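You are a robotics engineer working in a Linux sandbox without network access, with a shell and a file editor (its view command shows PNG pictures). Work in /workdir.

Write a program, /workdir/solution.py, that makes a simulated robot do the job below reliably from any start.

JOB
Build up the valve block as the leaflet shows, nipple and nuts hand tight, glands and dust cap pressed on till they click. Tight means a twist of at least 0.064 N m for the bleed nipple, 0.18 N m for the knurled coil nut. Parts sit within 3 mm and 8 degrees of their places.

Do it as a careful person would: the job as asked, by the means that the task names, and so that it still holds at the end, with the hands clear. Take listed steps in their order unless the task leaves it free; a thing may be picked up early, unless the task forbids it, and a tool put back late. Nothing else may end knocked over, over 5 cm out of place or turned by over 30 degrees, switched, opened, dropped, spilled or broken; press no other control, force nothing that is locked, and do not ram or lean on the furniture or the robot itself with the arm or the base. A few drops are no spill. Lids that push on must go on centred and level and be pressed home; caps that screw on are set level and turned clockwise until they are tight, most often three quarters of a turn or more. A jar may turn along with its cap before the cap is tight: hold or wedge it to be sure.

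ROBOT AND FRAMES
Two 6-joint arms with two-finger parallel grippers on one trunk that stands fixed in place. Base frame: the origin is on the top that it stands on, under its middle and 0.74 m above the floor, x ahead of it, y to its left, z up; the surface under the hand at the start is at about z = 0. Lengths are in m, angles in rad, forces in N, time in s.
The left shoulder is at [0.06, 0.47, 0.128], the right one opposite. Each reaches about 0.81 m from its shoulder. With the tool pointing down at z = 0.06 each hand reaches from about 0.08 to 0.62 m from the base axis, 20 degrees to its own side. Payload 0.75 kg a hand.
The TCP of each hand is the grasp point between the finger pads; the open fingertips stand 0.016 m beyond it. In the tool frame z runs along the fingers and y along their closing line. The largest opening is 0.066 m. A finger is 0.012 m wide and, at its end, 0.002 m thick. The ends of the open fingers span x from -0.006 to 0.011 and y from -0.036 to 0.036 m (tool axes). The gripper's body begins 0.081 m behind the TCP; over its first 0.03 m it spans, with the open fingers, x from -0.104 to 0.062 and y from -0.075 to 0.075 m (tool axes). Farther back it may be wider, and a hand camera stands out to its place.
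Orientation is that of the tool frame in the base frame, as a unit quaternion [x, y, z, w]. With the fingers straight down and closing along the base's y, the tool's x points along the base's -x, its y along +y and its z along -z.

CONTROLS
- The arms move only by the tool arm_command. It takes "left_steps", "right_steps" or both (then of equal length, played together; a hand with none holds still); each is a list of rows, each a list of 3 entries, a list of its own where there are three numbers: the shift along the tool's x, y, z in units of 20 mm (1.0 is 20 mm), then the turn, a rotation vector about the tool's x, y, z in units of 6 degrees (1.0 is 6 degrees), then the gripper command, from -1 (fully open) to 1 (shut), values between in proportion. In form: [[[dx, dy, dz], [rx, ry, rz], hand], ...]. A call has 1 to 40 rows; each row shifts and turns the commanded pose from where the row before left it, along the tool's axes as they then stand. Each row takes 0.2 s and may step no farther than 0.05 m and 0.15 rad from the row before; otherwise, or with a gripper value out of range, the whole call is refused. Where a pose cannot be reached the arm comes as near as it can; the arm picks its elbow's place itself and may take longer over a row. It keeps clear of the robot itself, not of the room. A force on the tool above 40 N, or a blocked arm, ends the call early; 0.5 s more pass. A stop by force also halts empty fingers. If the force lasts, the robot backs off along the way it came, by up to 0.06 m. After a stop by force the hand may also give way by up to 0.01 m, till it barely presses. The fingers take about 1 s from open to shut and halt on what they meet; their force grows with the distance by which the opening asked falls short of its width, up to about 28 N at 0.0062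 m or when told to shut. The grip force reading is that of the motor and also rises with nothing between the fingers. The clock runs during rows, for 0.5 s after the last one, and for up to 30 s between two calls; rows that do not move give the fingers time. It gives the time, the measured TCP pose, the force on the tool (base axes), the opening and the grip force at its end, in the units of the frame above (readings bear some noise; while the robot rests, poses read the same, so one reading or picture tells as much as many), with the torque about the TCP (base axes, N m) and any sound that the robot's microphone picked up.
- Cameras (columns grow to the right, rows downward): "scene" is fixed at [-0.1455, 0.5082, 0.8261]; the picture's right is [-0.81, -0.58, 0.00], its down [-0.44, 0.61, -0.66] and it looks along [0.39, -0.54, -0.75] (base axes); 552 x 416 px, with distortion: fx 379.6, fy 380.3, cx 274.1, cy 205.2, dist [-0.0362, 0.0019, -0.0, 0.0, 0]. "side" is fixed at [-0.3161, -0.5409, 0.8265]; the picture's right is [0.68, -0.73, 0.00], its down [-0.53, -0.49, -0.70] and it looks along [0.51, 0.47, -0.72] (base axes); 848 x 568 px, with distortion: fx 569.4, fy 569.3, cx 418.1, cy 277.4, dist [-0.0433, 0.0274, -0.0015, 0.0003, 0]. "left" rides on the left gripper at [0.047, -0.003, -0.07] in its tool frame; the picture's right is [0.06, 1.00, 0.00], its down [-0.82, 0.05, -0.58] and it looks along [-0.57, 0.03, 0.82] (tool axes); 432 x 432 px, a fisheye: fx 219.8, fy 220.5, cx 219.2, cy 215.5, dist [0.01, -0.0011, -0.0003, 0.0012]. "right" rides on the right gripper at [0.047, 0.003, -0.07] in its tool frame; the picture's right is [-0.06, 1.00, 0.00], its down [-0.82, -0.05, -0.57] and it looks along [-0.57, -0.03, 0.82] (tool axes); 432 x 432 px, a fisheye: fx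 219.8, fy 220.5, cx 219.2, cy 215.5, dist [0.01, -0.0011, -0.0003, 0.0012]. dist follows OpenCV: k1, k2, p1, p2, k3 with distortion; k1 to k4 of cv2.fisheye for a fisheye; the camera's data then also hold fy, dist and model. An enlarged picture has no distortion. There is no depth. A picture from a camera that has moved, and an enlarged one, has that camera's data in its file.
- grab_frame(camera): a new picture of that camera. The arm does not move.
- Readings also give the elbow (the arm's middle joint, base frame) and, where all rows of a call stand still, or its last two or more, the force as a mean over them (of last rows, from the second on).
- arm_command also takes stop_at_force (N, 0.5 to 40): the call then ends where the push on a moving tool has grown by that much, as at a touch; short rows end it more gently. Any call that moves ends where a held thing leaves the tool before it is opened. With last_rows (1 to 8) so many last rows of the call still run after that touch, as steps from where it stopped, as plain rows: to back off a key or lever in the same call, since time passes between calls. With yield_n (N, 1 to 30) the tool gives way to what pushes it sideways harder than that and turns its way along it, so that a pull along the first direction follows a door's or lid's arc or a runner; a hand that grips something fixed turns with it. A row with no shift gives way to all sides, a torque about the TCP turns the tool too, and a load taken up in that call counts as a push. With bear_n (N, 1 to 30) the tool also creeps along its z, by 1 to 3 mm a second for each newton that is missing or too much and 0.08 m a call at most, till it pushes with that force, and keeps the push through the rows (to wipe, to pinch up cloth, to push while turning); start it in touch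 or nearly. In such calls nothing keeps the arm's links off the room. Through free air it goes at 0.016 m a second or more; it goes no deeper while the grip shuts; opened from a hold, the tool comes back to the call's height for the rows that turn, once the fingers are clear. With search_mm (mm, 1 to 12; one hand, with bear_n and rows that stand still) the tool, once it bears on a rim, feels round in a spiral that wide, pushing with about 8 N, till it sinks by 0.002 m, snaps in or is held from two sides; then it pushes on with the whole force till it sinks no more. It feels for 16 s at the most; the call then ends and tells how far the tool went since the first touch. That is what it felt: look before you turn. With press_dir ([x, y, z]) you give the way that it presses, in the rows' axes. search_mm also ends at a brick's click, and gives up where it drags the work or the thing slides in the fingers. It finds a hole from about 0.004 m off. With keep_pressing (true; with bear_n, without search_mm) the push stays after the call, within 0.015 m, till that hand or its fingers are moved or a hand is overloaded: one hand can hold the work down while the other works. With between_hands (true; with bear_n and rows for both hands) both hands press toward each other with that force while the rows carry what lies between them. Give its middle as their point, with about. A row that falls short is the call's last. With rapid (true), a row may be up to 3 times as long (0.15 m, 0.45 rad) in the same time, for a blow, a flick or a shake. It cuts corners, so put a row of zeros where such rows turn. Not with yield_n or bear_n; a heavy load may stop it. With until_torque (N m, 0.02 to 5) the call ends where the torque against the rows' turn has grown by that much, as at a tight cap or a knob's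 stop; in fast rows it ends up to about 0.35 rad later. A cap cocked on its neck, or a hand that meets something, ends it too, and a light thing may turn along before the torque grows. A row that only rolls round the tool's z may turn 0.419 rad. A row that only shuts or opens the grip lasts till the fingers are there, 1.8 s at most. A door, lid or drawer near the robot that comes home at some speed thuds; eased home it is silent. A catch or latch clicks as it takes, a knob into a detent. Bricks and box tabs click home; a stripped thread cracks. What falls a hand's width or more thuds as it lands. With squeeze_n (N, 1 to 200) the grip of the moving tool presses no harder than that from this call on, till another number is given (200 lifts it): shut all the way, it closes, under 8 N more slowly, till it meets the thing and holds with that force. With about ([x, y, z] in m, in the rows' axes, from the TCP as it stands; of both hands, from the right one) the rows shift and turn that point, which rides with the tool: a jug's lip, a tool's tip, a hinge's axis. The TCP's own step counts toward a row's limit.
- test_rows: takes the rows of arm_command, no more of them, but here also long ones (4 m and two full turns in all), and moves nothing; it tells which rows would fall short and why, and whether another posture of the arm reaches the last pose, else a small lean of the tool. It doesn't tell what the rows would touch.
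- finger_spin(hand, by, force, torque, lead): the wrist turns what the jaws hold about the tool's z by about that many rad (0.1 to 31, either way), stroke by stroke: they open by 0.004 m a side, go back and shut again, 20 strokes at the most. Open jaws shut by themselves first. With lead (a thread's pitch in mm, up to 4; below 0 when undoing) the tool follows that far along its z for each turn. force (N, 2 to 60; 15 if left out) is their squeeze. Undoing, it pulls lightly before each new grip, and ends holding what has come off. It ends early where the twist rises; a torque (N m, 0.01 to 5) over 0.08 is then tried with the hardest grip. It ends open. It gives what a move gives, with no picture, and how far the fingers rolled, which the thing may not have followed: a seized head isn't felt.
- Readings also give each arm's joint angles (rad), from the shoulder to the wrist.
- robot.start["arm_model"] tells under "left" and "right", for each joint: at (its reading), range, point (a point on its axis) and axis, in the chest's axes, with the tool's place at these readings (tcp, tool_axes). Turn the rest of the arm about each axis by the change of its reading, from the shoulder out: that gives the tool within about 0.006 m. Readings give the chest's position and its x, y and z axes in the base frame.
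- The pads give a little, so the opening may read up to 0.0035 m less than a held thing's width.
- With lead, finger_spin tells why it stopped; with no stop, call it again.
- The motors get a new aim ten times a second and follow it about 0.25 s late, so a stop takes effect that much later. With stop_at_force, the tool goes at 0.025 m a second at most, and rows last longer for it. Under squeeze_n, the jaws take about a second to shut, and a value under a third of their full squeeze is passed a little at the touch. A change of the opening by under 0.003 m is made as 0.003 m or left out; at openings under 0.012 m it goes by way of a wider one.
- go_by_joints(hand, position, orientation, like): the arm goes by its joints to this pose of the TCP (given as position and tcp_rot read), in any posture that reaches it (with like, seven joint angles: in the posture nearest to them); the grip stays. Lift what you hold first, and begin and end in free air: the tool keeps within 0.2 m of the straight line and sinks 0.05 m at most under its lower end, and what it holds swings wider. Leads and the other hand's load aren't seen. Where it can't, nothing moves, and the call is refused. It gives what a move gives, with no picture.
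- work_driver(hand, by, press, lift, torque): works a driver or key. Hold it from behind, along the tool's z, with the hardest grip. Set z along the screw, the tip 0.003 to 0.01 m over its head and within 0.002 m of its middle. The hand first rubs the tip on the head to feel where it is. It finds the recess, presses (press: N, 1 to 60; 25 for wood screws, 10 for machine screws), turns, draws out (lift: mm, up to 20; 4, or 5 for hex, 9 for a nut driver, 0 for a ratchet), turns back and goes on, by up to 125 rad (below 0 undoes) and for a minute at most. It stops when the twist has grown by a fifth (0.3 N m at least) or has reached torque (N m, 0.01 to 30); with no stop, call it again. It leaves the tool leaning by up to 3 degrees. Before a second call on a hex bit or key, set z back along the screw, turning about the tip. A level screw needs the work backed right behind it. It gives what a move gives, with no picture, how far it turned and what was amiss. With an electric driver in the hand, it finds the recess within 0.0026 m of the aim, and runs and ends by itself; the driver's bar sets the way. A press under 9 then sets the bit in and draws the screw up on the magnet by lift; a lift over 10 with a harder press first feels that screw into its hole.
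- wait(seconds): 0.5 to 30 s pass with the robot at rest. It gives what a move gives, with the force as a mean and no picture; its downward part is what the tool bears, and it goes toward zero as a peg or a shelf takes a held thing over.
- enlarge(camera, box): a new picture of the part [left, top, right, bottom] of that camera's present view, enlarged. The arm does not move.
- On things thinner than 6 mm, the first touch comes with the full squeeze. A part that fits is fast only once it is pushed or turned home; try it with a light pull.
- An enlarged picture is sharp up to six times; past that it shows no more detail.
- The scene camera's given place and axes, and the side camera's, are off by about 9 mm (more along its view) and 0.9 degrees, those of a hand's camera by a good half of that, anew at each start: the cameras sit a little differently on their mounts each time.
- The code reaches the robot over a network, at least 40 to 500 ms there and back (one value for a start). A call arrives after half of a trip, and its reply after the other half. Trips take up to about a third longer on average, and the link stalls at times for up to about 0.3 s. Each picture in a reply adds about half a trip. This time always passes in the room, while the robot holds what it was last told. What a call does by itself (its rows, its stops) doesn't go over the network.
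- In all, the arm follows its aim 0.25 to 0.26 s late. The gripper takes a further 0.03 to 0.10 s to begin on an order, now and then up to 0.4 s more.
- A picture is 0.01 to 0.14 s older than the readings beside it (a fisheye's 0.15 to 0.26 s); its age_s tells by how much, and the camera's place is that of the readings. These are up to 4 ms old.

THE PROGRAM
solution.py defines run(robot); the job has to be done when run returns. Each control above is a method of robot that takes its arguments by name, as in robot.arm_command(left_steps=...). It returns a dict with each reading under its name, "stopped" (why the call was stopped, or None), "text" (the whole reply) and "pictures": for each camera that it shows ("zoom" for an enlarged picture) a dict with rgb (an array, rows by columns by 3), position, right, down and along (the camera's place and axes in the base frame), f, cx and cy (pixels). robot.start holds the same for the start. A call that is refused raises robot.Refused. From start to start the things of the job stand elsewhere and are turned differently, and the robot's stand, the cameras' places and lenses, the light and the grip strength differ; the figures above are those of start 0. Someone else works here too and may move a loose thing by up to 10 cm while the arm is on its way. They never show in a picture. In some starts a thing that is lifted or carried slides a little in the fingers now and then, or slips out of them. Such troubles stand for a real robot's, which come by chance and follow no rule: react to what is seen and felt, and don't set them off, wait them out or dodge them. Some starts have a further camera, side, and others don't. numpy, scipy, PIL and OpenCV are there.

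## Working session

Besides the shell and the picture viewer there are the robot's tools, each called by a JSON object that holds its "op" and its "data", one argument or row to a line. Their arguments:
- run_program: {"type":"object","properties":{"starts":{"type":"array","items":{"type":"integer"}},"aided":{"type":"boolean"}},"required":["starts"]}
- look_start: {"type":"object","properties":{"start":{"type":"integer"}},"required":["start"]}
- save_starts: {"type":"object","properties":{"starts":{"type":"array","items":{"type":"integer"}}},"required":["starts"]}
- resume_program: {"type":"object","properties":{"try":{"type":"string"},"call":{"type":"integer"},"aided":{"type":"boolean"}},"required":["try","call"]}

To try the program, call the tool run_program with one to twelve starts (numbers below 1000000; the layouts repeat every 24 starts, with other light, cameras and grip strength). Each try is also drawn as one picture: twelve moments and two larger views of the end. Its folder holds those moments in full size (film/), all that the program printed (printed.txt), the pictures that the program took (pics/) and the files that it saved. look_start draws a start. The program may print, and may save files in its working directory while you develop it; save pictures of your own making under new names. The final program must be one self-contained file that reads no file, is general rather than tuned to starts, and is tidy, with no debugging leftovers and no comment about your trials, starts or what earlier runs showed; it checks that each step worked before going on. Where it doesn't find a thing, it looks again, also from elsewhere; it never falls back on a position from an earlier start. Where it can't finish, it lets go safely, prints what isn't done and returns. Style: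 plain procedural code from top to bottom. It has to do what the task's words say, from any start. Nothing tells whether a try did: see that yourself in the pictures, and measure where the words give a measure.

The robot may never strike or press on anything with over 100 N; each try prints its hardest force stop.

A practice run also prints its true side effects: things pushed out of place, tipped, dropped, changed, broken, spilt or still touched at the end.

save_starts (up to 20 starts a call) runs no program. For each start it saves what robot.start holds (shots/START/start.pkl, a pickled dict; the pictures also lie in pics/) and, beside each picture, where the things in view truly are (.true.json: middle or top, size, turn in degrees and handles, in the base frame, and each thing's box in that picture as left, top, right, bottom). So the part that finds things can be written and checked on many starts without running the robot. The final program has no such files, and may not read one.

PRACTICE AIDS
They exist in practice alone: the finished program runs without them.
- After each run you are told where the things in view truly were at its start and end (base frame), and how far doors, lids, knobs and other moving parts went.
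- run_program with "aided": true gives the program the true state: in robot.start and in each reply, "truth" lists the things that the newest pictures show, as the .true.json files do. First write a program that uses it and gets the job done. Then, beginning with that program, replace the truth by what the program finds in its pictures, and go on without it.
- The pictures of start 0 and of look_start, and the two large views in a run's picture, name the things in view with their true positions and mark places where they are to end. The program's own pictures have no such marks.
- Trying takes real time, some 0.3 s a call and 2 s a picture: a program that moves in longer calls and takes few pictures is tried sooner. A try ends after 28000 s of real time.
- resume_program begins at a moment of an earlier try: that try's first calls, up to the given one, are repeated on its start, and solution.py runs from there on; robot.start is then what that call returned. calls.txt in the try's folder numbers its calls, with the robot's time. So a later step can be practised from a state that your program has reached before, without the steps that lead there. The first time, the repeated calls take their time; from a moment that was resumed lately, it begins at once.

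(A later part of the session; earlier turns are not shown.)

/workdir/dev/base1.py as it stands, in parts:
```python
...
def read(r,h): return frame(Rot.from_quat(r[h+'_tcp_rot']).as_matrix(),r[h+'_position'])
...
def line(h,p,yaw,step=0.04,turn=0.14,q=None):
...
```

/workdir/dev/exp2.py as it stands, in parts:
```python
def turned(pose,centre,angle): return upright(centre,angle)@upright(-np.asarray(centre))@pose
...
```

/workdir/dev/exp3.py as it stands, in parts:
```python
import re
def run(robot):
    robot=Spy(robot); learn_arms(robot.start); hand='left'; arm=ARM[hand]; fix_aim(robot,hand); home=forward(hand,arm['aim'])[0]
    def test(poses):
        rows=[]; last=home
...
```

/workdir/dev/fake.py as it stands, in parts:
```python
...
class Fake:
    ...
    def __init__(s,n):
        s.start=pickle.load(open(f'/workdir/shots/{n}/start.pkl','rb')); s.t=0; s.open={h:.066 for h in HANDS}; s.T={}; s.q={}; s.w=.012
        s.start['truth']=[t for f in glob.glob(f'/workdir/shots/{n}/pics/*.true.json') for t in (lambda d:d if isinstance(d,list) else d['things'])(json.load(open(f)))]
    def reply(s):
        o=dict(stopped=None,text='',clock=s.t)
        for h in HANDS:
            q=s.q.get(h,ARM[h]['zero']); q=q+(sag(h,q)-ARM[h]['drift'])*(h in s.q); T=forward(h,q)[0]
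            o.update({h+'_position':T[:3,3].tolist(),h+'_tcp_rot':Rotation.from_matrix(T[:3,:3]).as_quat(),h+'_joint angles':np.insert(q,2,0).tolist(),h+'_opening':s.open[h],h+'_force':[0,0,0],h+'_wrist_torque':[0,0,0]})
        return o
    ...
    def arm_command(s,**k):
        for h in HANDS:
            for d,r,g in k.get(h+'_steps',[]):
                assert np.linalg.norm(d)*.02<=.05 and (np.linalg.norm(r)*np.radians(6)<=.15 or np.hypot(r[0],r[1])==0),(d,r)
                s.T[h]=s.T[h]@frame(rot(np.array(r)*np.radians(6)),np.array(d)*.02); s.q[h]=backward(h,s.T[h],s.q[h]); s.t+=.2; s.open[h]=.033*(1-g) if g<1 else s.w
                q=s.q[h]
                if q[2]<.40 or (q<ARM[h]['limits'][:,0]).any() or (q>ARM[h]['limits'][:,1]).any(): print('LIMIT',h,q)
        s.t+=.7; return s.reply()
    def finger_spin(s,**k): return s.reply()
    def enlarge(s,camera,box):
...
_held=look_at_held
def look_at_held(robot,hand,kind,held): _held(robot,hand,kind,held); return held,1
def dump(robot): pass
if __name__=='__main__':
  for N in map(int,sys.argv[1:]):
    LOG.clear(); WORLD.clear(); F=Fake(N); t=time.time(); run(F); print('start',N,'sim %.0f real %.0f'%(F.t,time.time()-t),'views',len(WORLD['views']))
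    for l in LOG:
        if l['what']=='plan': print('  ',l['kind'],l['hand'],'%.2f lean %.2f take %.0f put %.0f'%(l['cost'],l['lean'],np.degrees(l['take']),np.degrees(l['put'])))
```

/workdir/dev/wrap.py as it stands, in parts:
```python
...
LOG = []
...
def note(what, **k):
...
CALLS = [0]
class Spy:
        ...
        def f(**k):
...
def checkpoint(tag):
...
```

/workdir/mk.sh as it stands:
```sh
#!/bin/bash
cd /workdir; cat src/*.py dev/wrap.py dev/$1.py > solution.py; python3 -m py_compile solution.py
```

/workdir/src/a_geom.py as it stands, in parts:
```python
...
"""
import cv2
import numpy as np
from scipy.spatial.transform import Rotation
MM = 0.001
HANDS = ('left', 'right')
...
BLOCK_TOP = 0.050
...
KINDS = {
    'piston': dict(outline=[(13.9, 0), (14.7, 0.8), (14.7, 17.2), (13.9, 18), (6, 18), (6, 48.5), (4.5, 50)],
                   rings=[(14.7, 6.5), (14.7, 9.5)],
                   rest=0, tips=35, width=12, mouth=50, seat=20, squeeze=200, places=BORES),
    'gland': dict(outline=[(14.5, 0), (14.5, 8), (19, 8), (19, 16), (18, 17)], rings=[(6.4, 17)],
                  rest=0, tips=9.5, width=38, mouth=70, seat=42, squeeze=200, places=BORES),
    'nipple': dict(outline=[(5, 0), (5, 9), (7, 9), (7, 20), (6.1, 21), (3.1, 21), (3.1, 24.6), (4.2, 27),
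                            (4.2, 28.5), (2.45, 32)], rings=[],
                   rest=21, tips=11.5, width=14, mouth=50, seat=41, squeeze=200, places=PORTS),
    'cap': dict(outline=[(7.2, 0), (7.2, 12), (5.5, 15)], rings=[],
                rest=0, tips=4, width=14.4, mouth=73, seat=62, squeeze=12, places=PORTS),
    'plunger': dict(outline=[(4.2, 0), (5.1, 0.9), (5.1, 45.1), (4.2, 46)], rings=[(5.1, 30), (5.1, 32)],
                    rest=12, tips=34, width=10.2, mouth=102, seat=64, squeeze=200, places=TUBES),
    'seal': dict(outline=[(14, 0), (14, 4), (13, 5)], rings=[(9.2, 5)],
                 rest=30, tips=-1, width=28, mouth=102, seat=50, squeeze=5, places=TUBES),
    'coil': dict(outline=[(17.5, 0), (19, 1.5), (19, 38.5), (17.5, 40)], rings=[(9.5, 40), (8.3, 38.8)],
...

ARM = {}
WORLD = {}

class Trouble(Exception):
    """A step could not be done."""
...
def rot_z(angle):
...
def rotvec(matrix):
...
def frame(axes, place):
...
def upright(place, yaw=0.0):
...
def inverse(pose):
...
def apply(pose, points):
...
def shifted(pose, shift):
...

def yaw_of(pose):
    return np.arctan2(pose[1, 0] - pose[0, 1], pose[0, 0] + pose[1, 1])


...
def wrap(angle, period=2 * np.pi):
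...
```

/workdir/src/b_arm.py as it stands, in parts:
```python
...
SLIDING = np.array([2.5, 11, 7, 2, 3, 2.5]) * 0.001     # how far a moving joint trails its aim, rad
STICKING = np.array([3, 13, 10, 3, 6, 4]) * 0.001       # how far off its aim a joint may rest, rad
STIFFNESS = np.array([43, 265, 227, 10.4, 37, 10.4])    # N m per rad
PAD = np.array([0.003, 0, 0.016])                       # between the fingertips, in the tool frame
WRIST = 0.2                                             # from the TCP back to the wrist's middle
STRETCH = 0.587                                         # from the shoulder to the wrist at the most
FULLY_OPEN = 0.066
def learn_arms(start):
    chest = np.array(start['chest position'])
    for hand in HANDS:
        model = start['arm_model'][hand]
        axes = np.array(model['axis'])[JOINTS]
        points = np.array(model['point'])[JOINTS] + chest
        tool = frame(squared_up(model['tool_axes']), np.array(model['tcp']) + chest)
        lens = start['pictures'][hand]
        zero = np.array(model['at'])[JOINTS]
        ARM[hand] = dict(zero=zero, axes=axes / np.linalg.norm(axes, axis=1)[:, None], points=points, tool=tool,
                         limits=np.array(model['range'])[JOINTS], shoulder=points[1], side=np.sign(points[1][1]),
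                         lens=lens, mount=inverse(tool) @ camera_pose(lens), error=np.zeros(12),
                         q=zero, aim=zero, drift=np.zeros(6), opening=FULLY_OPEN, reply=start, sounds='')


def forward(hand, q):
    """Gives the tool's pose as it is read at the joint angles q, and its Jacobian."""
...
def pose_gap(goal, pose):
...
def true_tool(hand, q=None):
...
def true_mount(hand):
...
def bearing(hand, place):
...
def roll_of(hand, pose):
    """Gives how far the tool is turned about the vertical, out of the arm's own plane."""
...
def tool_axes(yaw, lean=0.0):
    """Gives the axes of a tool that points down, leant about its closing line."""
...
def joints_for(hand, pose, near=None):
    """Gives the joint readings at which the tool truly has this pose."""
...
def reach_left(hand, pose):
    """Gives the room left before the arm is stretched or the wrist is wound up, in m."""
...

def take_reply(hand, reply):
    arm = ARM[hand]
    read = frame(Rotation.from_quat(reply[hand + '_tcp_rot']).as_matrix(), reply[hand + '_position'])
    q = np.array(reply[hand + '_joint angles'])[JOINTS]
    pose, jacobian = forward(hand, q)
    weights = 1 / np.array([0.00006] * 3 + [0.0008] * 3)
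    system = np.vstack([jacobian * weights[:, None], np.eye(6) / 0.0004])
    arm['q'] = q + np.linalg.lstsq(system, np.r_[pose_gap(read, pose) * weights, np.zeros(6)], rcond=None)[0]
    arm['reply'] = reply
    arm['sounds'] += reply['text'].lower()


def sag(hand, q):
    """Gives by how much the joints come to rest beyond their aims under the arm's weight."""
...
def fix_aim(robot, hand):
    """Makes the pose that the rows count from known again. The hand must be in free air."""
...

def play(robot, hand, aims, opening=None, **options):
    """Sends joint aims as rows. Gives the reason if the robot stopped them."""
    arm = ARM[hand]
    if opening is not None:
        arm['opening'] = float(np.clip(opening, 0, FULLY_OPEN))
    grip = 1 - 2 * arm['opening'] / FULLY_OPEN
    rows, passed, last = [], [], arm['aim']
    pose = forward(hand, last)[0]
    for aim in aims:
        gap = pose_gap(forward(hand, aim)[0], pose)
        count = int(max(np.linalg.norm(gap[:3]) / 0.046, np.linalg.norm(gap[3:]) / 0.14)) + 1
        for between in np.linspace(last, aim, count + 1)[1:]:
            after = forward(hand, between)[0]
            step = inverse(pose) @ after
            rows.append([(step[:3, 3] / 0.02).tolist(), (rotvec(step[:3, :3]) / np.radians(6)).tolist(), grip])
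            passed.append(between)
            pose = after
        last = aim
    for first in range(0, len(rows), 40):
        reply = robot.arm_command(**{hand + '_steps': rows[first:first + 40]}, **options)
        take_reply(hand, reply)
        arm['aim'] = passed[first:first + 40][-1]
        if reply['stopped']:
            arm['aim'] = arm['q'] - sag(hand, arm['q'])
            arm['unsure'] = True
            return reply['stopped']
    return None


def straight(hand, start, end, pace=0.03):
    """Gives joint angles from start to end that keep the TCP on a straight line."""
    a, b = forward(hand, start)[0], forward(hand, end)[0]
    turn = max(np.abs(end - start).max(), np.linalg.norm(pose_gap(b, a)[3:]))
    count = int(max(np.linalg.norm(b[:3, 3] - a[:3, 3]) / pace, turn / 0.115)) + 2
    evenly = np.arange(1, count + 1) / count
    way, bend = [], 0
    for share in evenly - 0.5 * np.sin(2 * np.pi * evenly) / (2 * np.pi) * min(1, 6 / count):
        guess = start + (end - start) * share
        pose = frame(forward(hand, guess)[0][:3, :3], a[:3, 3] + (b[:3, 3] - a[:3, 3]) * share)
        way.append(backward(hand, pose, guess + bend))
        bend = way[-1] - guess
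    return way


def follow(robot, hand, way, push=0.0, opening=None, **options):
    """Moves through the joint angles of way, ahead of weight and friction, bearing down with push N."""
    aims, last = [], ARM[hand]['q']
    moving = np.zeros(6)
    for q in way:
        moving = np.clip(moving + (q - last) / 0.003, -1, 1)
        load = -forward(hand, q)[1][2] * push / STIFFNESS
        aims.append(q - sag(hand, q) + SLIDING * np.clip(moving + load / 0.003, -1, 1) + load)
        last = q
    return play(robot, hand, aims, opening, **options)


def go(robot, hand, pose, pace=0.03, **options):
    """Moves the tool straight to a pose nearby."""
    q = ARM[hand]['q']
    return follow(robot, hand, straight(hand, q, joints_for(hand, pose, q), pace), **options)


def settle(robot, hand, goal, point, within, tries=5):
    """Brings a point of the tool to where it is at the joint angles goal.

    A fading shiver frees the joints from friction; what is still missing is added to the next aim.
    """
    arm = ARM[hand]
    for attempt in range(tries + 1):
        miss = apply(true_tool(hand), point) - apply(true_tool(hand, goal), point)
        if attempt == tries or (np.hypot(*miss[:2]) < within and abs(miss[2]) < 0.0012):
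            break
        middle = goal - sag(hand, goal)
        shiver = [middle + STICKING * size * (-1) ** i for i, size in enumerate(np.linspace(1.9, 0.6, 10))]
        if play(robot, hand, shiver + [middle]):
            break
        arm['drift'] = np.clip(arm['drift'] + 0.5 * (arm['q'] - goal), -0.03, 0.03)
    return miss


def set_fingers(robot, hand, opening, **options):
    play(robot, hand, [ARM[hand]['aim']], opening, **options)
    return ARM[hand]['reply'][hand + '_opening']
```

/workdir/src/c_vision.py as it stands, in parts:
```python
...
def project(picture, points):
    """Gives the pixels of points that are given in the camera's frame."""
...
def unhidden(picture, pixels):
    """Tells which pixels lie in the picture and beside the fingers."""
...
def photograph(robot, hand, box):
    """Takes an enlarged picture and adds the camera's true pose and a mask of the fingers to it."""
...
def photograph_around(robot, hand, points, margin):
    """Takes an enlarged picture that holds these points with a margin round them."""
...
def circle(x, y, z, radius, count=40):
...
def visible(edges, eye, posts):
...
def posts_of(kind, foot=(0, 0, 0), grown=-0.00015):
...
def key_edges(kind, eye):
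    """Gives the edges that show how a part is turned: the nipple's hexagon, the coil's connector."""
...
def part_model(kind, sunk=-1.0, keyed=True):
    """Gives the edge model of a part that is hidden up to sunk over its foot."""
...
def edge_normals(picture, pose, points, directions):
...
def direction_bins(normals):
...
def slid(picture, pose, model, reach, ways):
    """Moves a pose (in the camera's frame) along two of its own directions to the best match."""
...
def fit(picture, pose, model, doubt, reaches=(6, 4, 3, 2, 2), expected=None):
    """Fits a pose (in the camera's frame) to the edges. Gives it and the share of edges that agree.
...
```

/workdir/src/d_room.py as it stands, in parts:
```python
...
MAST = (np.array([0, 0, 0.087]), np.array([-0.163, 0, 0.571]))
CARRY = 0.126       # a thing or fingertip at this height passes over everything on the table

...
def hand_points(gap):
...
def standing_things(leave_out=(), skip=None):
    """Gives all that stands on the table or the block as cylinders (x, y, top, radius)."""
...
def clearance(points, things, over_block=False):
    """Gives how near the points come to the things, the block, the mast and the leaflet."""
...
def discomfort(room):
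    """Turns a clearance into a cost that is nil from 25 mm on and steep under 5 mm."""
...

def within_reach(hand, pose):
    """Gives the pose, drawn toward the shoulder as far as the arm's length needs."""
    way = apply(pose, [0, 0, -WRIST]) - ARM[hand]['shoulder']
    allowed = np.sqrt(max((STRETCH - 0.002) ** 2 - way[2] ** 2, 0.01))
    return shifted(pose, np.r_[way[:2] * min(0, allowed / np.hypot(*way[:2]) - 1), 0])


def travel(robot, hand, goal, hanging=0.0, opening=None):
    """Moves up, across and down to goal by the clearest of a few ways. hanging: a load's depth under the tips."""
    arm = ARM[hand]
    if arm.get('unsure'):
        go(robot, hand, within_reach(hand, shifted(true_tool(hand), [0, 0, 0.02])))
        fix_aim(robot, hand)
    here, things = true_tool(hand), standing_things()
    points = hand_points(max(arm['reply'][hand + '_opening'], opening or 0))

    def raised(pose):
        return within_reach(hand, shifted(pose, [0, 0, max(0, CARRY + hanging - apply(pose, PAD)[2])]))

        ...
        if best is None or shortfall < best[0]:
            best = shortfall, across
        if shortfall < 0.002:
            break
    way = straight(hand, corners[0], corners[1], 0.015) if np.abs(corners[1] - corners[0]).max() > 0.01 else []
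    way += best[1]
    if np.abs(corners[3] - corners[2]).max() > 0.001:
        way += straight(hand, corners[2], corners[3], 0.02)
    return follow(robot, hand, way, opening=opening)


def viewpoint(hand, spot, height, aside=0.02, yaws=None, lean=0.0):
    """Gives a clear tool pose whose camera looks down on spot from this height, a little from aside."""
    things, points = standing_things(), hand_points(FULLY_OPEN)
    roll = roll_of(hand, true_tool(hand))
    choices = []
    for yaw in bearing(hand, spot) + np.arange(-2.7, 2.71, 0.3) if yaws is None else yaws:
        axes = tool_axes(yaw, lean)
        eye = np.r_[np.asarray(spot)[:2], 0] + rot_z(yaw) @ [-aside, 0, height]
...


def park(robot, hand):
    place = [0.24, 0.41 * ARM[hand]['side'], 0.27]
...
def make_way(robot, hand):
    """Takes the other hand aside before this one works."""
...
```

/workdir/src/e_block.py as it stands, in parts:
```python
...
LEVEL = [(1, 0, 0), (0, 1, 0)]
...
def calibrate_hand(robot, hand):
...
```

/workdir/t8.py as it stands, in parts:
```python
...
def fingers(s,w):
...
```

```bash
cd /workdir && python3 - <<'E'
import re
s=open('src/a_geom.py').read()
s=s.replace("mouth=50, seat=20,","mouth=50, seat=18,").replace("mouth=70, seat=42,","mouth=68, seat=43.3,").replace("mouth=73, seat=62, squeeze=12","mouth=73, seat=62.3, squeeze=12")
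s=s.replace("mouth=102, seat=64,","mouth=102, seat=66,").replace("mouth=102, seat=50, squeeze=5","mouth=102, seat=50.5, squeeze=12").replace("mouth=50, seat=41, squeeze=200","mouth=50, seat=41, squeeze=24")
s=s.replace("import cv2\n","import re\n\nimport cv2\n")
s=s.replace('''
ARM = {}''','''
# pitch in mm; turn: rad from the thread's start till it is nearly home; twist: N m that count as
# tight, with a margin; flats: rad between the ways to grip it; tips: the fingertips' height in mm.
THREADS = {
    'nipple': dict(pitch=1.0, turn=35, twist=0.12, flats=np.pi / 3, tips=53.5),
    'nut': dict(pitch=1.5, turn=18, twist=0.21, flats=0.01, tips=101.5),
}
CLICKING = ('gland', 'cap')

ARM = {}''')
s=s.replace('''def yaw_of(pose):''','''def turned(pose, centre, angle):
    return upright(centre, angle) @ upright(-centre) @ pose


def yaw_of(pose):''')
open('src/a_geom.py','w').write(s)

s=open('src/b_arm.py').read()
s=s.replace("STRETCH = 0.587 ","STRETCH = 0.588 ").replace("reply=start, sounds='')","reply=start, unsure=True)")
s=s.replace("    arm['sounds'] += reply['text'].lower()\n","")
a=s.index("def play("); b=s.index("def straight(")
s=s[:a]+'''def rows_for(hand, aims, longest=0.046, widest=0.14):
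    """Turns joint aims into rows. Gives them with the aim that each one ends at."""
    arm = ARM[hand]
    grip = 1 - 2 * arm['opening'] / FULLY_OPEN
    rows, passed, last = [], [], arm['aim']
    pose = forward(hand, last)[0]
    for aim in aims:
        gap = pose_gap(forward(hand, aim)[0], pose)
        turn = max(np.linalg.norm(gap[3:]), np.abs(aim - last).max())
        count = int(max(np.linalg.norm(gap[:3]) / longest, turn / widest)) + 1
        for between in np.linspace(last, aim, count + 1)[1:]:
            after = forward(hand, between)[0]
            step = inverse(pose) @ after
            rows.append([(step[:3, 3] / 0.02).tolist(), (rotvec(step[:3, :3]) / np.radians(6)).tolist(), grip])
            passed.append(between)
            pose = after
        last = aim
    return rows, passed


def play(robot, hand, aims, opening=None, **options):
    """Sends joint aims as rows."""
    arm = ARM[hand]
    if opening is not None:
        arm['opening'] = float(np.clip(opening, 0, FULLY_OPEN))
    rows, passed = rows_for(hand, aims)
    for first in range(0, len(rows), 40):
        reply = robot.arm_command(**{hand + '_steps': rows[first:first + 40]}, **options)
        take_reply(hand, reply)
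        arm['aim'] = passed[first:first + 40][-1]
        if reply['stopped'] or 'out of reach' in reply['text']:
            arm['unsure'] = True
        if reply['stopped']:
            arm['aim'] = arm['q'] - sag(hand, arm['q'])
            raise Trouble(reply['stopped'])


def allowed(robot, hand, pose):
    """Asks the robot whether it would take the tool to this pose and a little nearer to its shoulder."""
    inward = ARM[hand]['shoulder'][:2] - pose[:2, 3]
    q = joints_for(hand, shifted(pose, np.r_[0.006 * inward / np.linalg.norm(inward), 0]))
    rows = rows_for(hand, [joints_for(hand, within_reach(hand, shifted(pose, [0, 0, 0.1]))), q], 0.2, 0.6)[0]
    short = re.search(r'fall short: row ([\\d, ]+)', robot.test_rows(**{hand + '_steps': rows})['text'])
    return not short or int(re.findall(r'\\d+', short.group(1))[-1]) < len(rows)


'''+s[b:]
s=s.replace("    return play(robot, hand, aims, opening, **options)","    play(robot, hand, aims, opening, **options)")
s=s.replace("    return follow(robot, hand, straight(hand, q, joints_for(hand, pose, q), pace), **options)","    follow(robot, hand, straight(hand, q, joints_for(hand, pose, q), pace), **options)")
a=s.index("def settle("); b=s.index("def set_fingers(")
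s=s[:a]+'''def shiver(robot, hand, goal, joints):
    """Frees these joints from friction with a fading shiver about goal, and learns how far off they rest."""
    arm = ARM[hand]
    middle = goal - sag(hand, goal)
    swings = [middle + STICKING * joints * size * (-1) ** i for i, size in enumerate(np.linspace(2.0, 0.6, 12))]
    play(robot, hand, swings + [middle])
    note('shiver', hand=hand, q=arm['q'], middle=middle, goal=goal, joints=joints)
    arm['drift'] = np.clip(arm['drift'] + (arm['q'] - goal) * joints * [0.5, 0.7, 0.7, 0.5, 0.5, 0.5], -0.03, 0.03)


def miss_of(hand, goal, point):
    return apply(true_tool(hand), point) - apply(true_tool(hand, goal), point)


def settle(robot, hand, goal, point, aside, above, tries=3):
    """Brings a point of the tool to within so much of where it is at the joint angles goal."""
    for _ in range(tries):
        miss = miss_of(hand, goal, point)
        if np.hypot(*miss[:2]) < aside and abs(miss[2]) < above:
            break
        shiver(robot, hand, goal, np.ones(6))


def creep(robot, hand, goal, point, aside, above, tries=4):
    """Does the same without shivering, by moving the aims on by what is missing."""
    arm = ARM[hand]
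    for _ in range(tries):
        miss = miss_of(hand, goal, point)
        if np.hypot(*miss[:2]) < aside and abs(miss[2]) < above:
            break
        missing = goal - arm['q']
        way = np.sign(missing) * (np.abs(missing) > 0.002)
        ahead = goal - sag(hand, goal) + SLIDING * way
        onward = arm['aim'] + 0.7 * missing * np.abs(way)
        play(robot, hand, [np.where((ahead - onward) * way > 0, ahead, onward)] * 2)


def point_speeds(hand, q, point):
    """Gives where a point of the tool is and how it moves with each joint."""
    pose, jacobian = forward(hand, q + ARM[hand]['error'][:6])
    lever = pose[:3, :3] @ point
    return pose[:3, 3] + lever, jacobian[:3] + np.cross(jacobian[3:].T, lever).T


def swung_to(hand, q, point, height):
    """Gives the joint angles at which the shoulder alone has brought a point of the tool to this height."""
    q = q.copy()
    for _ in range(3):
        place, speeds = point_speeds(hand, q, point)
        q[1] += (height - place[2]) / speeds[2, 1]
    return q


def take_aim(robot, hand, point, spot):
    """Bends the wrist till the shoulder alone would bring a point of the tool down on spot."""
    arm = ARM[hand]
    for attempt in range(9):
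        place, speeds = point_speeds(hand, swung_to(hand, arm['q'], point, spot[2]), point)
        missing = (spot - place)[:2]
        if np.linalg.norm(missing) < 0.0003 + 0.00004 * attempt:
            break
        goal = arm['q'].copy()
        goal[3:5] += np.linalg.solve(speeds[:2, 3:5], missing)
        shiver(robot, hand, goal, np.array([0, 0, 0, 1, 1, 0]))
    note('aim', tries=attempt, missing=missing)


def ease(robot, hand):
    """Takes back whatever the hand presses with."""
    q = ARM[hand]['q']
    play(robot, hand, [q - sag(hand, q)] * 2)


def bear_down(robot, hand, force):
    """Presses straight down with about this force, or pulls up if it is below zero."""
    q = ARM[hand]['q']
    load = -forward(hand, q)[1][2] / STIFFNESS * force
    rest = q - sag(hand, q) + SLIDING * np.sign(load) * (np.abs(load) > 0.001)
    play(robot, hand, [rest + load * share for share in (0.3, 0.55, 0.75, 0.9, 1, 1)])


'''+s[b:]
s=s.replace('''def take_reply(''','''def within_reach(hand, pose):
    """Gives the pose, drawn toward the shoulder as far as the arm's length needs."""
    way = apply(pose, [0, 0, -WRIST]) - ARM[hand]['shoulder']
    most = np.sqrt(max((STRETCH - 0.001) ** 2 - way[2] ** 2, 0.01))
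    return shifted(pose, np.r_[way[:2] * min(0, most / np.hypot(*way[:2]) - 1), 0])


def take_reply(''')
open('src/b_arm.py','w').write(s)

s=open('src/d_room.py').read()
a=s.index("def within_reach("); b=s.index("def travel(")
s=s[:a]+s[b:]
s=s.replace("if arm.get('unsure'):","if arm['unsure']:").replace("    return follow(robot, hand, way, opening=opening)","    follow(robot, hand, way, opening=opening)")
s=s.replace("CARRY = 0.126 ","CARRY = 0.128 ")
a=s.index("def viewpoint("); b=s.index("def park(")
s=s[:a]+'''def viewpoint(hand, spot, height, aside, liked=None):
    """Gives a clear tool pose whose camera looks down on spot from this height and so far from aside."""
    things, points = standing_things(), hand_points(FULLY_OPEN)
    heading = bearing(hand, spot)
    roll = roll_of(hand, true_tool(hand)) if liked is None else wrap(liked - heading)
    choices = []
    for yaw in heading + np.r_[roll, np.arange(-2.7, 2.71, 0.3)]:
        axes = tool_axes(yaw)
        eye = np.r_[np.asarray(spot)[:2], 0] + rot_z(yaw) @ [-aside, 0, height]
        wanted = frame(axes, eye - axes @ ARM[hand]['mount'][:3, 3])
        pose = within_reach(hand, wanted)
        cramped = reach_left(hand, pose) < 0 or np.linalg.norm(pose[:2, 3] - ARM[hand]['shoulder'][:2]) < 0.15
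        cost = discomfort(clearance(apply(pose, points), things)) + 30 * np.linalg.norm(pose[:3, 3] - wanted[:3, 3])
        choices.append((cost + 0.2 * abs(roll_of(hand, pose) - roll) + 50 * cramped, pose))
    return min(choices, key=lambda choice: choice[0])[1]


'''+s[b:]
open('src/d_room.py','w').write(s)
E
cat > src/g_handle.py <<'E'
# ---------------------------------------------------------------- taking a part

SPARE = 0.012       # how much wider than a part the jaws open
LEANS = (0, 0.12, -0.12, 0.25, -0.25, 0.38, -0.38)
FIRST_TURN = 1.3    # how far a threaded part is turned before it is first let go


def size_of(kind, name):
    return KINDS[kind][name] * MM


def height_of(kind):
    return KINDS[kind]['outline'][-1][1] * MM


def grasp_pose(kind, foot, yaw, lean):
    axes = tool_axes(yaw, lean)
    return frame(axes, foot + [0, 0, size_of(kind, 'tips') + 0.004 * abs(lean)] - axes @ PAD)


def spot_of(place, height):
    return apply(WORLD['block'], [*place, height])


def hover_height(kind):
    """Gives the height at which a part waits over its place, clear of a plunger in the tube."""
    return size_of(kind, 'mouth') + (0.016 if kind in ('seal', 'coil', 'nut') else 0.009)


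def grasp_yaws(part):
    if part['kind'] == 'nipple':
        return part['yaw'] + np.pi / 2 + np.arange(6) * np.pi / 3
    if part['kind'] == 'coil':
        return part['yaw'] + np.radians([s * 90 + d for s in (-1, 1) for d in range(-30, 31, 10)])
    return np.radians(np.arange(0, 360, 15))


def choices_for(part, place, hand, lean):
    """Gives the ways in which a hand can take a part and fit it at this lean, each with its cost."""
    kind = part['kind']
    points = hand_points(size_of(kind, 'width') + SPARE)
    around_part, around_place = standing_things(skip=part), standing_things([place], part)
    if part['foot'][2] > 0.005:
        around_part = around_part[around_part[:, 2] > RACK_TOP]
    hover, seat = spot_of(place, hover_height(kind)), spot_of(place, size_of(kind, 'seat'))

    def cost(low, high, yaw, things):
        pose = grasp_pose(kind, low, yaw, lean)
        if min(reach_left(hand, pose), reach_left(hand, grasp_pose(kind, high, yaw, lean))) < 0:
            return np.inf
        room = clearance(apply(pose, points), things, low[2] > RACK_TOP + 0.005 or low is seat)
        return discomfort(room) + 0.05 * abs(roll_of(hand, pose))

    def cost_of_fitting(yaw):
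        if kind not in THREADS:
            return cost(seat, hover, yaw, around_place)
        if wrap(yaw - bearing(hand, seat)) - FIRST_TURN < -np.pi:
            return np.inf
        return max(cost(seat, hover, yaw - turn, around_place) for turn in np.linspace(0, FIRST_TURN, 4))

    taking = [(cost(part['foot'], part['foot'] + [0, 0, 0.04], yaw, around_part), yaw) for yaw in grasp_yaws(part)]
    taking = [choice for choice in taking if choice[0] < np.inf]
    if kind == 'coil':
        turn = yaw_of(WORLD['block']) - part['yaw']
        pairs = [(a, (cost_of_fitting(a[1] + turn), a[1] + turn)) for a in taking]
    else:
        fitting = [(cost_of_fitting(yaw), yaw) for yaw in np.radians(np.arange(0, 360, 15)) if taking]
        pairs = [(a, b) for a in taking for b in fitting]
    return [dict(part=part, hand=hand, lean=lean, take=take, put=put,
                 cost=4 * abs(lean) + cost_a + cost_b + 0.5 * (WORLD['busy'] != hand)
                 + 0.05 * abs(wrap(take - bearing(hand, part['foot'])) - wrap(put - bearing(hand, seat))))
            for (cost_a, take), (cost_b, put) in pairs if cost_b < np.inf]


def plan(robot, parts, place, hands=HANDS):
    """Chooses a part, the hand, its lean and its yaws for taking and for fitting."""
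    choices = [how for part in parts for hand in hands for lean in LEANS for how in choices_for(part, place, hand, lean)]
    barred = []
    for how in sorted(choices, key=lambda how: how['cost']):
        part = how['part']
        poses = [grasp_pose(part['kind'], part['foot'], how['take'], how['lean']),
                 grasp_pose(part['kind'], spot_of(place, size_of(part['kind'], 'seat')), how['put'], how['lean'])]
        for pose in poses:
            if (how['hand'], pose.tolist()) in barred or not allowed(robot, how['hand'], pose):
                barred.append((how['hand'], pose.tolist()))
                break
        else:
            return how
    raise Trouble('it is out of reach')


def look_at_part(robot, hand, part, yaw):
    """Measures a part where it stands."""
    kind = part['kind']
    travel(robot, hand, viewpoint(hand, part['foot'], 0.213 + max(0, part['foot'][2] - 0.04), 0.03, yaw),
           opening=size_of(kind, 'width') + SPARE)
    picture = photograph_around(robot, hand, extent(kind, upright(part['foot'])), 0.016)
    pose, share = measure(picture, kind, part['foot'], part['yaw'], 90)
    note('look', kind=kind, pose=pose, share=share, picture=picture, foot=part['foot'])
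    if share < 0.2:
        raise Trouble('it is not where it was')
    part['foot'], part['yaw'] = np.r_[pose[:2, 3], part['foot'][2]], yaw_of(pose)


def reach_down(robot, hand, kind, grasp, depth, point=PAD):
    """Brings the open fingers down round a part from depth above the grasp."""
    above = within_reach(hand, shifted(grasp, [0, 0, depth + 0.008]))
    travel(robot, hand, above, opening=size_of(kind, 'width') + SPARE)
    settle(robot, hand, joints_for(hand, above), point, 0.0015, 0.002, 2)
    go(robot, hand, grasp, 0.005)
    note('down', miss=miss_of(hand, joints_for(hand, grasp), point))
    creep(robot, hand, joints_for(hand, grasp), point, 0.002, 0.0015)
    note('down', miss=miss_of(hand, joints_for(hand, grasp), point))


def shut_on(robot, hand, kind):
    width = set_fingers(robot, hand, 0, squeeze_n=KINDS[kind]['squeeze'])
    if abs(width - size_of(kind, 'width') + 0.001) > 0.004:
        raise Trouble('the fingers missed it')


def rise(robot, hand, by, pace=0.006):
    go(robot, hand, within_reach(hand, shifted(true_tool(hand), [0, 0, by])), pace)


def take(robot, how):
    """Grips a part and lifts it. Gives its pose in the tool's frame."""
    hand, part = how['hand'], how['part']
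    kind = part['kind']
    reach_down(robot, hand, kind, grasp_pose(kind, part['foot'], how['take'], how['lean']),
               height_of(kind) - size_of(kind, 'tips'))
    shut_on(robot, hand, kind)
    held = inverse(true_tool(hand)) @ upright(part['foot'], part['yaw'])
    held[1, 3] -= apply(held, [0, 0, size_of(kind, 'tips')])[1]
    note('grip', kind=kind, width=ARM[hand]['reply'][hand + '_opening'], held=held)
    WORLD['parts'] = [other for other in WORLD['parts'] if other is not part]
    rise(robot, hand, 0.03)
    return held


def let_go(robot, hand, kind):
    ease(robot, hand)
    set_fingers(robot, hand, size_of(kind, 'width') + SPARE)
    rise(robot, hand, height_of(kind) - size_of(kind, 'tips') + 0.01)


# ---------------------------------------------------------------- fitting a part

def look_at_held(robot, hand, kind, held):
    """Measures the part in the fingers. Gives its pose in the tool's frame."""
    picture = photograph_around(robot, hand, extent(kind, true_tool(hand) @ held), 0.006)
    lens = inverse(true_mount(hand))
    pinch = upright([0, 0, size_of(kind, 'tips')], -yaw_of(np.diag([-1, 1, -1]) @ held[:3, :3]))
    whole = part_model(kind)

    def model(eye):
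        points, directions = whole(apply(pinch, eye))
        return apply(inverse(pinch), points), directions @ pinch[:3, :3]

    expected = lens @ held @ pinch
    seen = slid(picture, expected, model, 25, LEVEL)
    seen, share = fit(picture, seen, model, (0.002, 0.001, 0.0005, 0.01, 0.03, 0.03), (6, 4, 3, 2, 2), expected)
    now = inverse(lens) @ seen @ inverse(pinch)
    note('held', kind=kind, before=held, now=now, share=share, picture=picture, pose=true_tool(hand) @ now,
         change=inverse(expected) @ seen, hand=hand, mount=true_mount(hand))
    return now


def block_in(picture):
    """Gives the block's pose as it shows in this picture."""
    seen, share = fit(picture, inverse(picture['pose']) @ WORLD['block'], block_model,
                      (0.001, 0.001, 0.0005, 0.003, 0.003, 0.004), (5, 4, 3, 2, 2))
    note('block', share=share, picture=picture, pose=picture['pose'] @ seen,
         change=inverse(WORLD['block']) @ picture['pose'] @ seen)
    return picture['pose'] @ seen if share > 0.5 else WORLD['block']


def look_at_block(robot, hand, place, cover):
    """Gives the block's pose as this hand's camera sees it now, past the points of cover."""
    corners = [(place[0] + x, y, BLOCK_TOP) for x in (-0.05, 0.05) for y in (-0.05, 0.05)]
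    picture = photograph_around(robot, hand, apply(WORLD['block'], corners), 0.02)
    pixels = project(picture, apply(inverse(picture['pose']), cover))
    cv2.fillConvexPoly(picture['fingers'], cv2.convexHull(pixels.astype(np.int32)), 1)
    return block_in(picture)


def foot_height(hand, held):
    return (true_tool(hand) @ held)[2, 3]


def enter(robot, hand, kind, held, goal):
    """Sets the held part's foot over the pose goal and lowers it by the shoulder alone, so that it keeps its line."""
    arm, foot = ARM[hand], held[:3, 3]
    over = swung_to(hand, joints_for(hand, goal @ inverse(held), arm['q']), foot, hover_height(kind))
    shiver(robot, hand, over, np.ones(6))
    settle(robot, hand, over, foot, 0.0025, 0.004)
    take_aim(robot, hand, foot, goal[:3, 3])
    start = arm['q']
    rest = start - sag(hand, start) + SLIDING * [0, 1, 0, 0, 0, 0]
    level = foot_height(hand, held)
    for depth in (0.004, 0.007, 0.01):
        levels = np.linspace(level, goal[2, 3] - depth, 2 + int((level - goal[2, 3] + depth) / 0.002))[1:]
        play(robot, hand, [rest + swung_to(hand, start, foot, level) - start for level in levels])
        level = levels[-1]
        note('enter', gap=(true_tool(hand) @ held)[:3, 3] - goal[:3, 3])
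        if foot_height(hand, held) < goal[2, 3] - 0.003:
            return True
    return False


def lower(robot, hand, held, goal, height):
    """Moves the held part's foot straight down to this height. Gives how far it stays above it."""
    go(robot, hand, shifted(goal, [0, 0, height - goal[2, 3]]) @ inverse(held), 0.004)
    note('lower', to=height, gap=(true_tool(hand) @ held)[:3, 3] - np.r_[goal[:2, 3], 0])
    return foot_height(hand, held) - height


def press_till_click(robot, hand):
    for force in (8, 14, 20, 26):
        bear_down(robot, hand, force)
        if 'snap' in ARM[hand]['reply']['text'] or 'click' in ARM[hand]['reply']['text']:
            return True
    return False


def slide_home(robot, hand, kind, held, goal):
    """Lowers a part that has entered its place. Tells whether it got to its seat."""
    seat = size_of(kind, 'seat') + (0.002 if kind in ('plunger', 'seal') + CLICKING else 0)
    start = foot_height(hand, held)
    for height in np.linspace(start, seat, 2 + int(abs(start - seat) / 0.014))[1:]:
        if lower(robot, hand, held, goal, height) > 0.004:
            bear_down(robot, hand, 5)
            if foot_height(hand, held) > height + 0.004:
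                return False
    if kind in CLICKING:
        set_fingers(robot, hand, 0, squeeze_n=200)
        WORLD['fast'] = press_till_click(robot, hand)
    return True


def swing(robot, hand, pose, centre, angle, pitch=0.0, push=0.0):
    """Turns the tool from pose about the upright through centre, following a thread. Gives the last pose."""
    way, q = [], ARM[hand]['q']
    count = int(abs(angle) / 0.13) + 1
    for _ in range(count):
        pose = shifted(turned(pose, centre, angle / count), [0, 0, pitch * MM * angle / count / (2 * np.pi)])
        q = joints_for(hand, pose, q)
        way.append(q)
    follow(robot, hand, way, push)
    return pose


def start_thread(robot, hand, kind, held, goal):
    """Gives a threaded part its first turn. Tells whether it then holds against a light pull."""
    swing(robot, hand, true_tool(hand), goal[:3, 3], -FIRST_TURN, THREADS[kind]['pitch'], 2)
    low = foot_height(hand, held)
    bear_down(robot, hand, -4)
    note('pull', low=low, z=foot_height(hand, held))
    WORLD['turned'] = FIRST_TURN
    return foot_height(hand, held) < low + 0.003


def put_in(robot, how, place, held):
    """Carries the held part over its place and sets it in, with a few tries."""
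    hand, kind = how['hand'], how['part']['kind']
    hover = grasp_pose(kind, spot_of(place, hover_height(kind)), how['put'], how['lean'])
    travel(robot, hand, hover, size_of(kind, 'tips'))
    for aside in ((0, 0), (0, 0), (0.8, 0), (-0.8, 0), (0, 0.8), (0, -0.8)):
        held = look_at_held(robot, hand, kind, held)
        block = look_at_block(robot, hand, place, extent(kind, true_tool(hand) @ held))
        mouth = apply(block, [*(place + np.array(aside) * MM), size_of(kind, 'mouth')])
        goal = upright(mouth, yaw_of(block) if kind == 'coil' else yaw_of(hover @ held))
        entered = enter(robot, hand, kind, held, goal)
        if start_thread(robot, hand, kind, held, goal) if kind in THREADS else (
                entered and slide_home(robot, hand, kind, held, goal)):
            let_go(robot, hand, kind)
            return
        go(robot, hand, shifted(true_tool(hand), [0, 0, hover_height(kind) - foot_height(hand, held)]), 0.005)
        go(robot, hand, hover, 0.005)
    raise Trouble('it would not go in')


def fetch(robot, kind, place):
    """Takes a loose part of this kind and puts it in its place."""
    how = plan(robot, [part for part in WORLD['parts'] if part['kind'] == kind], place)
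    make_way(robot, how['hand'])
    look_at_part(robot, how['hand'], how['part'], how['take'])
    how = plan(robot, [how['part']], place, [how['hand']])
    note('plan', kind=kind, **{k: v for k, v in how.items() if k != 'part'})
    put_in(robot, how, place, take(robot, how))


# ---------------------------------------------------------------- screwing

AXLE = np.array([0.002, 0, PAD[2]])     # where a screw's axis lies between the fingertips


def screwing_pose(hand, kind, centre, roll):
    axes = tool_axes(bearing(hand, centre) + roll)
    return frame(axes, np.r_[centre[:2], THREADS[kind]['tips'] * MM] - axes @ AXLE)


def free_arc(hand, kind, place):
    """Gives the longest range of rolls in which the hand can turn round a threaded part."""
    things, points = standing_things([place]), hand_points(size_of(kind, 'width') + SPARE)
    best, first = (0, 0), None
    for roll in np.arange(-2.6, 2.61, 0.1):
        pose = screwing_pose(hand, kind, spot_of(place, 0), roll)
        if reach_left(hand, shifted(pose, [0, 0, 0.02])) < 0 or clearance(apply(pose, points), things, True) < 0.005:
            first = None
            continue
        first = roll if first is None else first
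        best = max(best, (first, roll), key=lambda arc: arc[1] - arc[0])
    return best


def screwing_hand(kind, place):
    def liking(hand):
        low, high = free_arc(hand, kind, place)
        return high - low + (hand == WORLD['busy'])
    return max(HANDS, key=liking)


def tighten(robot, hand, kind, place, seen):
    """Screws a started part down, stroke by stroke, till the wrist feels that it is tight."""
    arm, thread, centre = ARM[hand], THREADS[kind], seen[:3, 3]
    low, high = free_arc(hand, kind, place)
    roll = high - (high + bearing(hand, centre) - yaw_of(seen) - np.pi / 2) % thread['flats']
    note('arc', low=low, high=high, roll=roll)
    reach_down(robot, hand, kind, screwing_pose(hand, kind, centre, roll),
               centre[2] + height_of(kind) - thread['tips'] * MM, AXLE)
    running, hits = [0.04], 0
    for _ in range(60):
        shut_on(robot, hand, kind)
        pose = true_tool(hand)
        while roll > low + 0.01 and hits < 3:
            step = min(roll - low, 0.05 if hits else np.clip(thread['turn'] - WORLD['turned'], 0.125, 2.1))
            pose = swing(robot, hand, pose, centre, -step, thread['pitch'])
            roll, WORLD['turned'] = roll - step, WORLD['turned'] + step
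            running.append(arm['reply'][hand + '_wrist_torque'][2])
            hits = hits + 1 if running[-1] - np.median(running) > thread['twist'] else 0
            note('twist', turned=WORLD['turned'], twist=running[-1], z=apply(true_tool(hand), AXLE)[2])
        ease(robot, hand)
        set_fingers(robot, hand, size_of(kind, 'width') + SPARE)
        if hits >= 3 or WORLD['turned'] > thread['turn'] + 16:
            break
        back = (high - roll) // thread['flats'] * thread['flats']
        pose = swing(robot, hand, screwing_pose(hand, kind, centre, roll), centre, back)
        creep(robot, hand, joints_for(hand, pose, arm['q']), AXLE, 0.002, 0.002)
        roll += back
    rise(robot, hand, 0.025)
    WORLD['fast'] = hits >= 3


E
cat > src/f_parts.py <<'E'
# ---------------------------------------------------------------- finding the parts

STANDING = (0.02, 0.02, 0.0007, 0.003, 0.003, 0.15)
RACK_TOP = 0.0305


def extent(kind, pose):
    radius, height = np.max(KINDS[kind]['outline'], axis=0) * MM
    radius = 0.03 if kind == 'coil' else radius
    return apply(pose, np.vstack([circle(0, 0, z, radius, 12)[0] for z in (0, height)]))


def best_turn(picture, kind, seen):
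    """Turns a nipple or a coil about its axis to where its hexagon or its connector matches best."""
    def match(pose):
        eye = inverse(pose)[:3, 3]
        pixels, normals = edge_normals(picture, pose, *visible(key_edges(kind, eye), eye, posts_of(kind)))
        there = unhidden(picture, pixels)
        return sum(picture['edges'][k][v, u]
                   for (u, v), k in zip(np.round(pixels[there]).astype(int), direction_bins(normals[there])))
    turns = np.radians(np.arange(-30, 30, 2) if kind == 'nipple' else np.arange(0, 360, 1.5))
    return max((seen @ upright([0, 0, 0], turn) for turn in turns), key=match)


def measure(picture, kind, foot, yaw, reach):
    """Fits a standing part near foot. Gives its pose and the share of its edges that agree."""
    sunk = RACK_TOP - MM - foot[2] if kind in ('plunger', 'nipple') and foot[2] > 0.005 else -1.0
    seen = inverse(picture['pose']) @ upright(foot, yaw)
    seen = slid(picture, seen, part_model(kind, sunk, False), reach, LEVEL)
    seen, share = fit(picture, seen, part_model(kind, sunk, False), STANDING, (5, 3, 2, 2))
    if kind in ('nipple', 'coil'):
        seen = slid(picture, best_turn(picture, kind, seen), part_model(kind, sunk), 12, LEVEL)
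        seen, share = fit(picture, seen, part_model(kind, sunk), STANDING, (4, 3, 2, 2))
    return picture['pose'] @ seen, share


def survey_pictures(robot, hand):
    """Photographs the table on this hand's side from six places."""
    make_way(robot, hand)
    side, middle = ARM[hand]['side'], WORLD['block'][0, 3]
    pictures = []
    for y, x in ((0.12, 0.14), (0.12, 0), (0.13, -0.13), (0.27, -0.13), (0.28, 0), (0.29, 0.14)):
        spot = [middle + x, y * side]
        travel(robot, hand, viewpoint(hand, spot, 0.31, 0.03, 0.0), opening=FULLY_OPEN)
        pictures.append(photograph(robot, hand, [110, 0, 330, 220]))
        note('survey', picture=pictures[-1], hand=hand)
    return pictures


E
cat > dev/exp4.py <<'E'
NAMES={'piston':'piston','piston gland':'gland','bleed nipple':'nipple','dust cap':'cap','valve plunger':'plunger','coil seal':'seal','solenoid coil':'coil','knurled coil nut':'nut'}
def aided_survey(robot):
    first=len(LOG)
    for hand in (WORLD['busy'],[h for h in HANDS if h!=WORLD['busy']][0]): survey_pictures(robot,hand)
    WORLD['parts']=[]
    for l in LOG[first:][::-1]:
        for t in (l['out'].get('truth') or []) if l['what']=='call' else []:
            if t['name'] not in NAMES: continue
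            k=NAMES[t['name']]; foot=np.r_[t['centre'][:2],KINDS[k]['rest']*MM]; yaw=np.radians(t['yaw'])
            if k=='coil': foot[:2]-=(rot_z(yaw)@[0,.005,0])[:2]
            x,y,_=apply(inverse(WORLD['block']),foot)
            if abs(x)<.086 and abs(y)<.05 or t.get('tilt',0)>10: continue
            if all(np.linalg.norm(p['foot'][:2]-foot[:2])>.02 for p in WORLD['parts']):
                WORLD['parts'].append(dict(kind=k,foot=foot,yaw=yaw))
                if KINDS[k]['rest']: WORLD['racks'].append((*foot[:2],.03 if k!='seal' else .02,.036))
    note('found',parts=[dict(p) for p in WORLD['parts']]); print(len(WORLD['parts']),'parts')
def inspect(robot,hand,kind,place,z):
    make_way(robot,hand); foot=spot_of(place,z)
    travel(robot,hand,viewpoint(hand,foot,max(.213,z+height_of(kind)+.11),.07),opening=FULLY_OPEN)
    picture=photograph_around(robot,hand,extent(kind,upright(foot)),.025)
    note('after',kind=kind,foot=foot,place=place,picture=picture,block=WORLD['block'])
    return picture,foot
def assemble(robot,kind,place):
    for attempt in range(3):
        try:
            WORLD['fast']=False
            if not any(p['kind']==kind for p in WORLD['parts']): aided_survey(robot)
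            fetch(robot,kind,place)
            if kind in THREADS:
                hand=screwing_hand(kind,place); picture,foot=inspect(robot,hand,kind,place,.047 if kind=='nipple' else .0997)
                seen=upright(foot)
                if kind=='nipple': seen,share=measure(picture,kind,foot,0,8); seen[:3,3]=foot
                tighten(robot,hand,kind,place,seen)
            inspect(robot,WORLD['busy'],kind,place,size_of(kind,'seat'))
            if kind in THREADS or kind in CLICKING:
                if not WORLD['fast']: print(kind,place,'not fast')
            WORLD['fitted'].append((kind,place)); checkpoint(kind); return
        except Trouble as e:
            print(CALLS[0],kind,place,'trouble:',e); note('trouble',kind=kind,why=str(e)); checkpoint('trouble'); hand=WORLD['busy']
            set_fingers(robot,hand,FULLY_OPEN if kind=='coil' else size_of(kind,'width')+SPARE); rise(robot,hand,.03); aided_survey(robot)
    raise Trouble('gave up')
def run(robot):
    robot=Spy(robot); learn_arms(robot.start); WORLD.update(parts=[],racks=[],fitted=[],views=[])
    try:
        for hand in HANDS: fix_aim(robot,hand)
        WORLD['busy']='right'
        for hand in HANDS: calibrate_hand(robot,hand)
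        aided_survey(robot); checkpoint('survey')
        for kind in KINDS:
            for place in KINDS[kind]['places']: assemble(robot,kind,place)
        park(robot,WORLD['busy'])
    except Exception: print(traceback.format_exc()[-500:])
    finally: dump(robot)
E
python3 - <<'E'
s=open('/workdir/dev/fake.py').read()
s=s.replace("    def finger_spin(s,**k): return s.reply()","    def test_rows(s,**k): return dict(text='')")
s=s.replace("o=dict(stopped=None,text='',clock=s.t)","o=dict(stopped=None,text='snap',clock=s.t,truth=s.start['truth'])")
s=s.replace("h+'_wrist_torque':[0,0,0]","h+'_wrist_torque':[0,0,.4*(WORLD.get('turned',0)>(38 if s.w<.02 else 20))]")
s=s.replace("return held,1","return held").replace("def dump(robot): pass","def dump(robot): pass\ndef start_thread(robot,hand,kind,held,goal,f=start_thread): f(robot,hand,kind,held,goal); return True\ndef checkpoint(t): pass")
s=s.replace("    for l in LOG:\n","    for l in LOG:\n        if l['what']=='arc': print('     arc %.1f %.1f'%(l['low'],l['high']))\n")
s=s.replace("if q[2]<.40 or","if q[2]<.41 or")
s=s.replace("for t in (lambda d:d if isinstance(d,list) else d['things'])(json.load(open(f)))]","for t in (lambda d:d if isinstance(d,list) else d['things'])(json.load(open(f)))]\n        nut=[t for t in s.start['truth'] if 'nut' in t['name']][0]; s.start['truth']+=[dict(nut,centre=[nut['centre'][0]+dx,np.sign(nut['centre'][1])*y,0]) for dx,y in((-.05,.15),(-.06,.29))]")
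open('/workdir/dev/fake.py','w').write(s)
E
./mk.sh exp4 && timeout 550 python3 dev/fake.py 0 3 2>&1 | tail -70
```

```text
18 parts
start 0 sim 1674 real 25 views 20
   piston left 0.21 lean 0.00 take 345 put 0
   piston left 0.36 lean 0.00 take 270 put 345
   gland left 0.59 lean 0.00 take 315 put 225
   gland left 1.10 lean 0.00 take 300 put 315
   nipple left 0.96 lean 0.00 take 279 put 210
     arc -2.6 -0.9
   cap left 0.36 lean 0.00 take 315 put 330
   plunger left 0.11 lean 0.00 take 255 put 240
   plunger left 0.16 lean 0.00 take 255 put 225
   plunger left 0.74 lean 0.12 take 60 put 75
   seal right 0.75 lean 0.00 take 105 put 180
   seal right 0.81 lean 0.00 take 300 put 0
   seal right 0.55 lean 0.00 take 30 put 45
   coil right 0.66 lean 0.00 take 27 put 29
   coil right 2.03 lean -0.12 take 62 put 29
   coil right 3.15 lean 0.38 take -18 put -21
   nut right 0.39 lean 0.00 take 60 put 120
     arc -2.6 2.6
   nut right 0.50 lean 0.00 take 135 put 120
     arc -2.6 2.6
   nut right 0.56 lean 0.00 take 165 put 120
     arc -2.6 2.6
18 parts
start 3 sim 1681 real 26 views 20
   piston right 0.19 lean 0.00 take 345 put 15
   piston right 0.93 lean 0.00 take 0 put 15
   gland right 0.49 lean 0.00 take 45 put 45
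   gland right 0.66 lean 0.00 take 30 put 45
   nipple right 0.92 lean 0.00 take 437 put 30
     arc -2.4 -0.5
   cap right 0.35 lean 0.00 take 345 put 30
   plunger right 0.01 lean 0.00 take 105 put 90
   plunger right 0.02 lean 0.00 take 105 put 90
   plunger right 0.02 lean 0.00 take 90 put 90
   seal left 1.20 lean -0.12 take 300 put 315
   seal left 0.75 lean 0.00 take 315 put 0
   seal left 0.62 lean 0.00 take 300 put 315
   coil left 1.97 lean -0.25 take -53 put -30
   coil left 1.61 lean -0.12 take -26 put -30
   coil left 1.73 lean 0.12 take 3 put 30
   nut left 1.11 lean -0.12 take 0 put 315
     arc -2.6 2.6
   nut left 0.92 lean 0.00 take 315 put 315
     arc -1.5 2.6
   nut left 1.26 lean 0.00 take 225 put 300
     arc -1.1 2.6
```

```bash
cd /workdir && python3 - <<'E'
s=open('src/g_handle.py').read()
a=s.index("# ---------------------------------------------------------------- screwing")
s=s[:a]+s[a:].replace("size_of(kind, 'width') + SPARE","size_of(kind, 'width') + SPARE_TURNING").replace("True) < 0.005","True) < 0.002")
s=s.replace("AXLE = np.array([0.002, 0, PAD[2]])     # where a screw's axis lies between the fingertips\n","AXLE = np.array([0.002, 0, PAD[2]])     # where a screw's axis lies between the fingertips\nSPARE_TURNING = 0.008\n")
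open('src/g_handle.py','w').write(s)
E
sed -i 's/tips=53.5/tips=54.5/' src/a_geom.py; ./mk.sh exp4 && for n in 0 3 7 12 10 11; do (timeout 550 python3 dev/fake.py $n > /tmp/f$n.txt 2>&1 &) ; done; sleep 60; for n in 0 3 7 12 10 11; do grep -E "start|arc|LIMIT|trouble|Error|lean -?0.(25|38)" /tmp/f$n.txt | tr '\n' ';' | cut -c1-500; echo; done; nproc
```

```text
2
```

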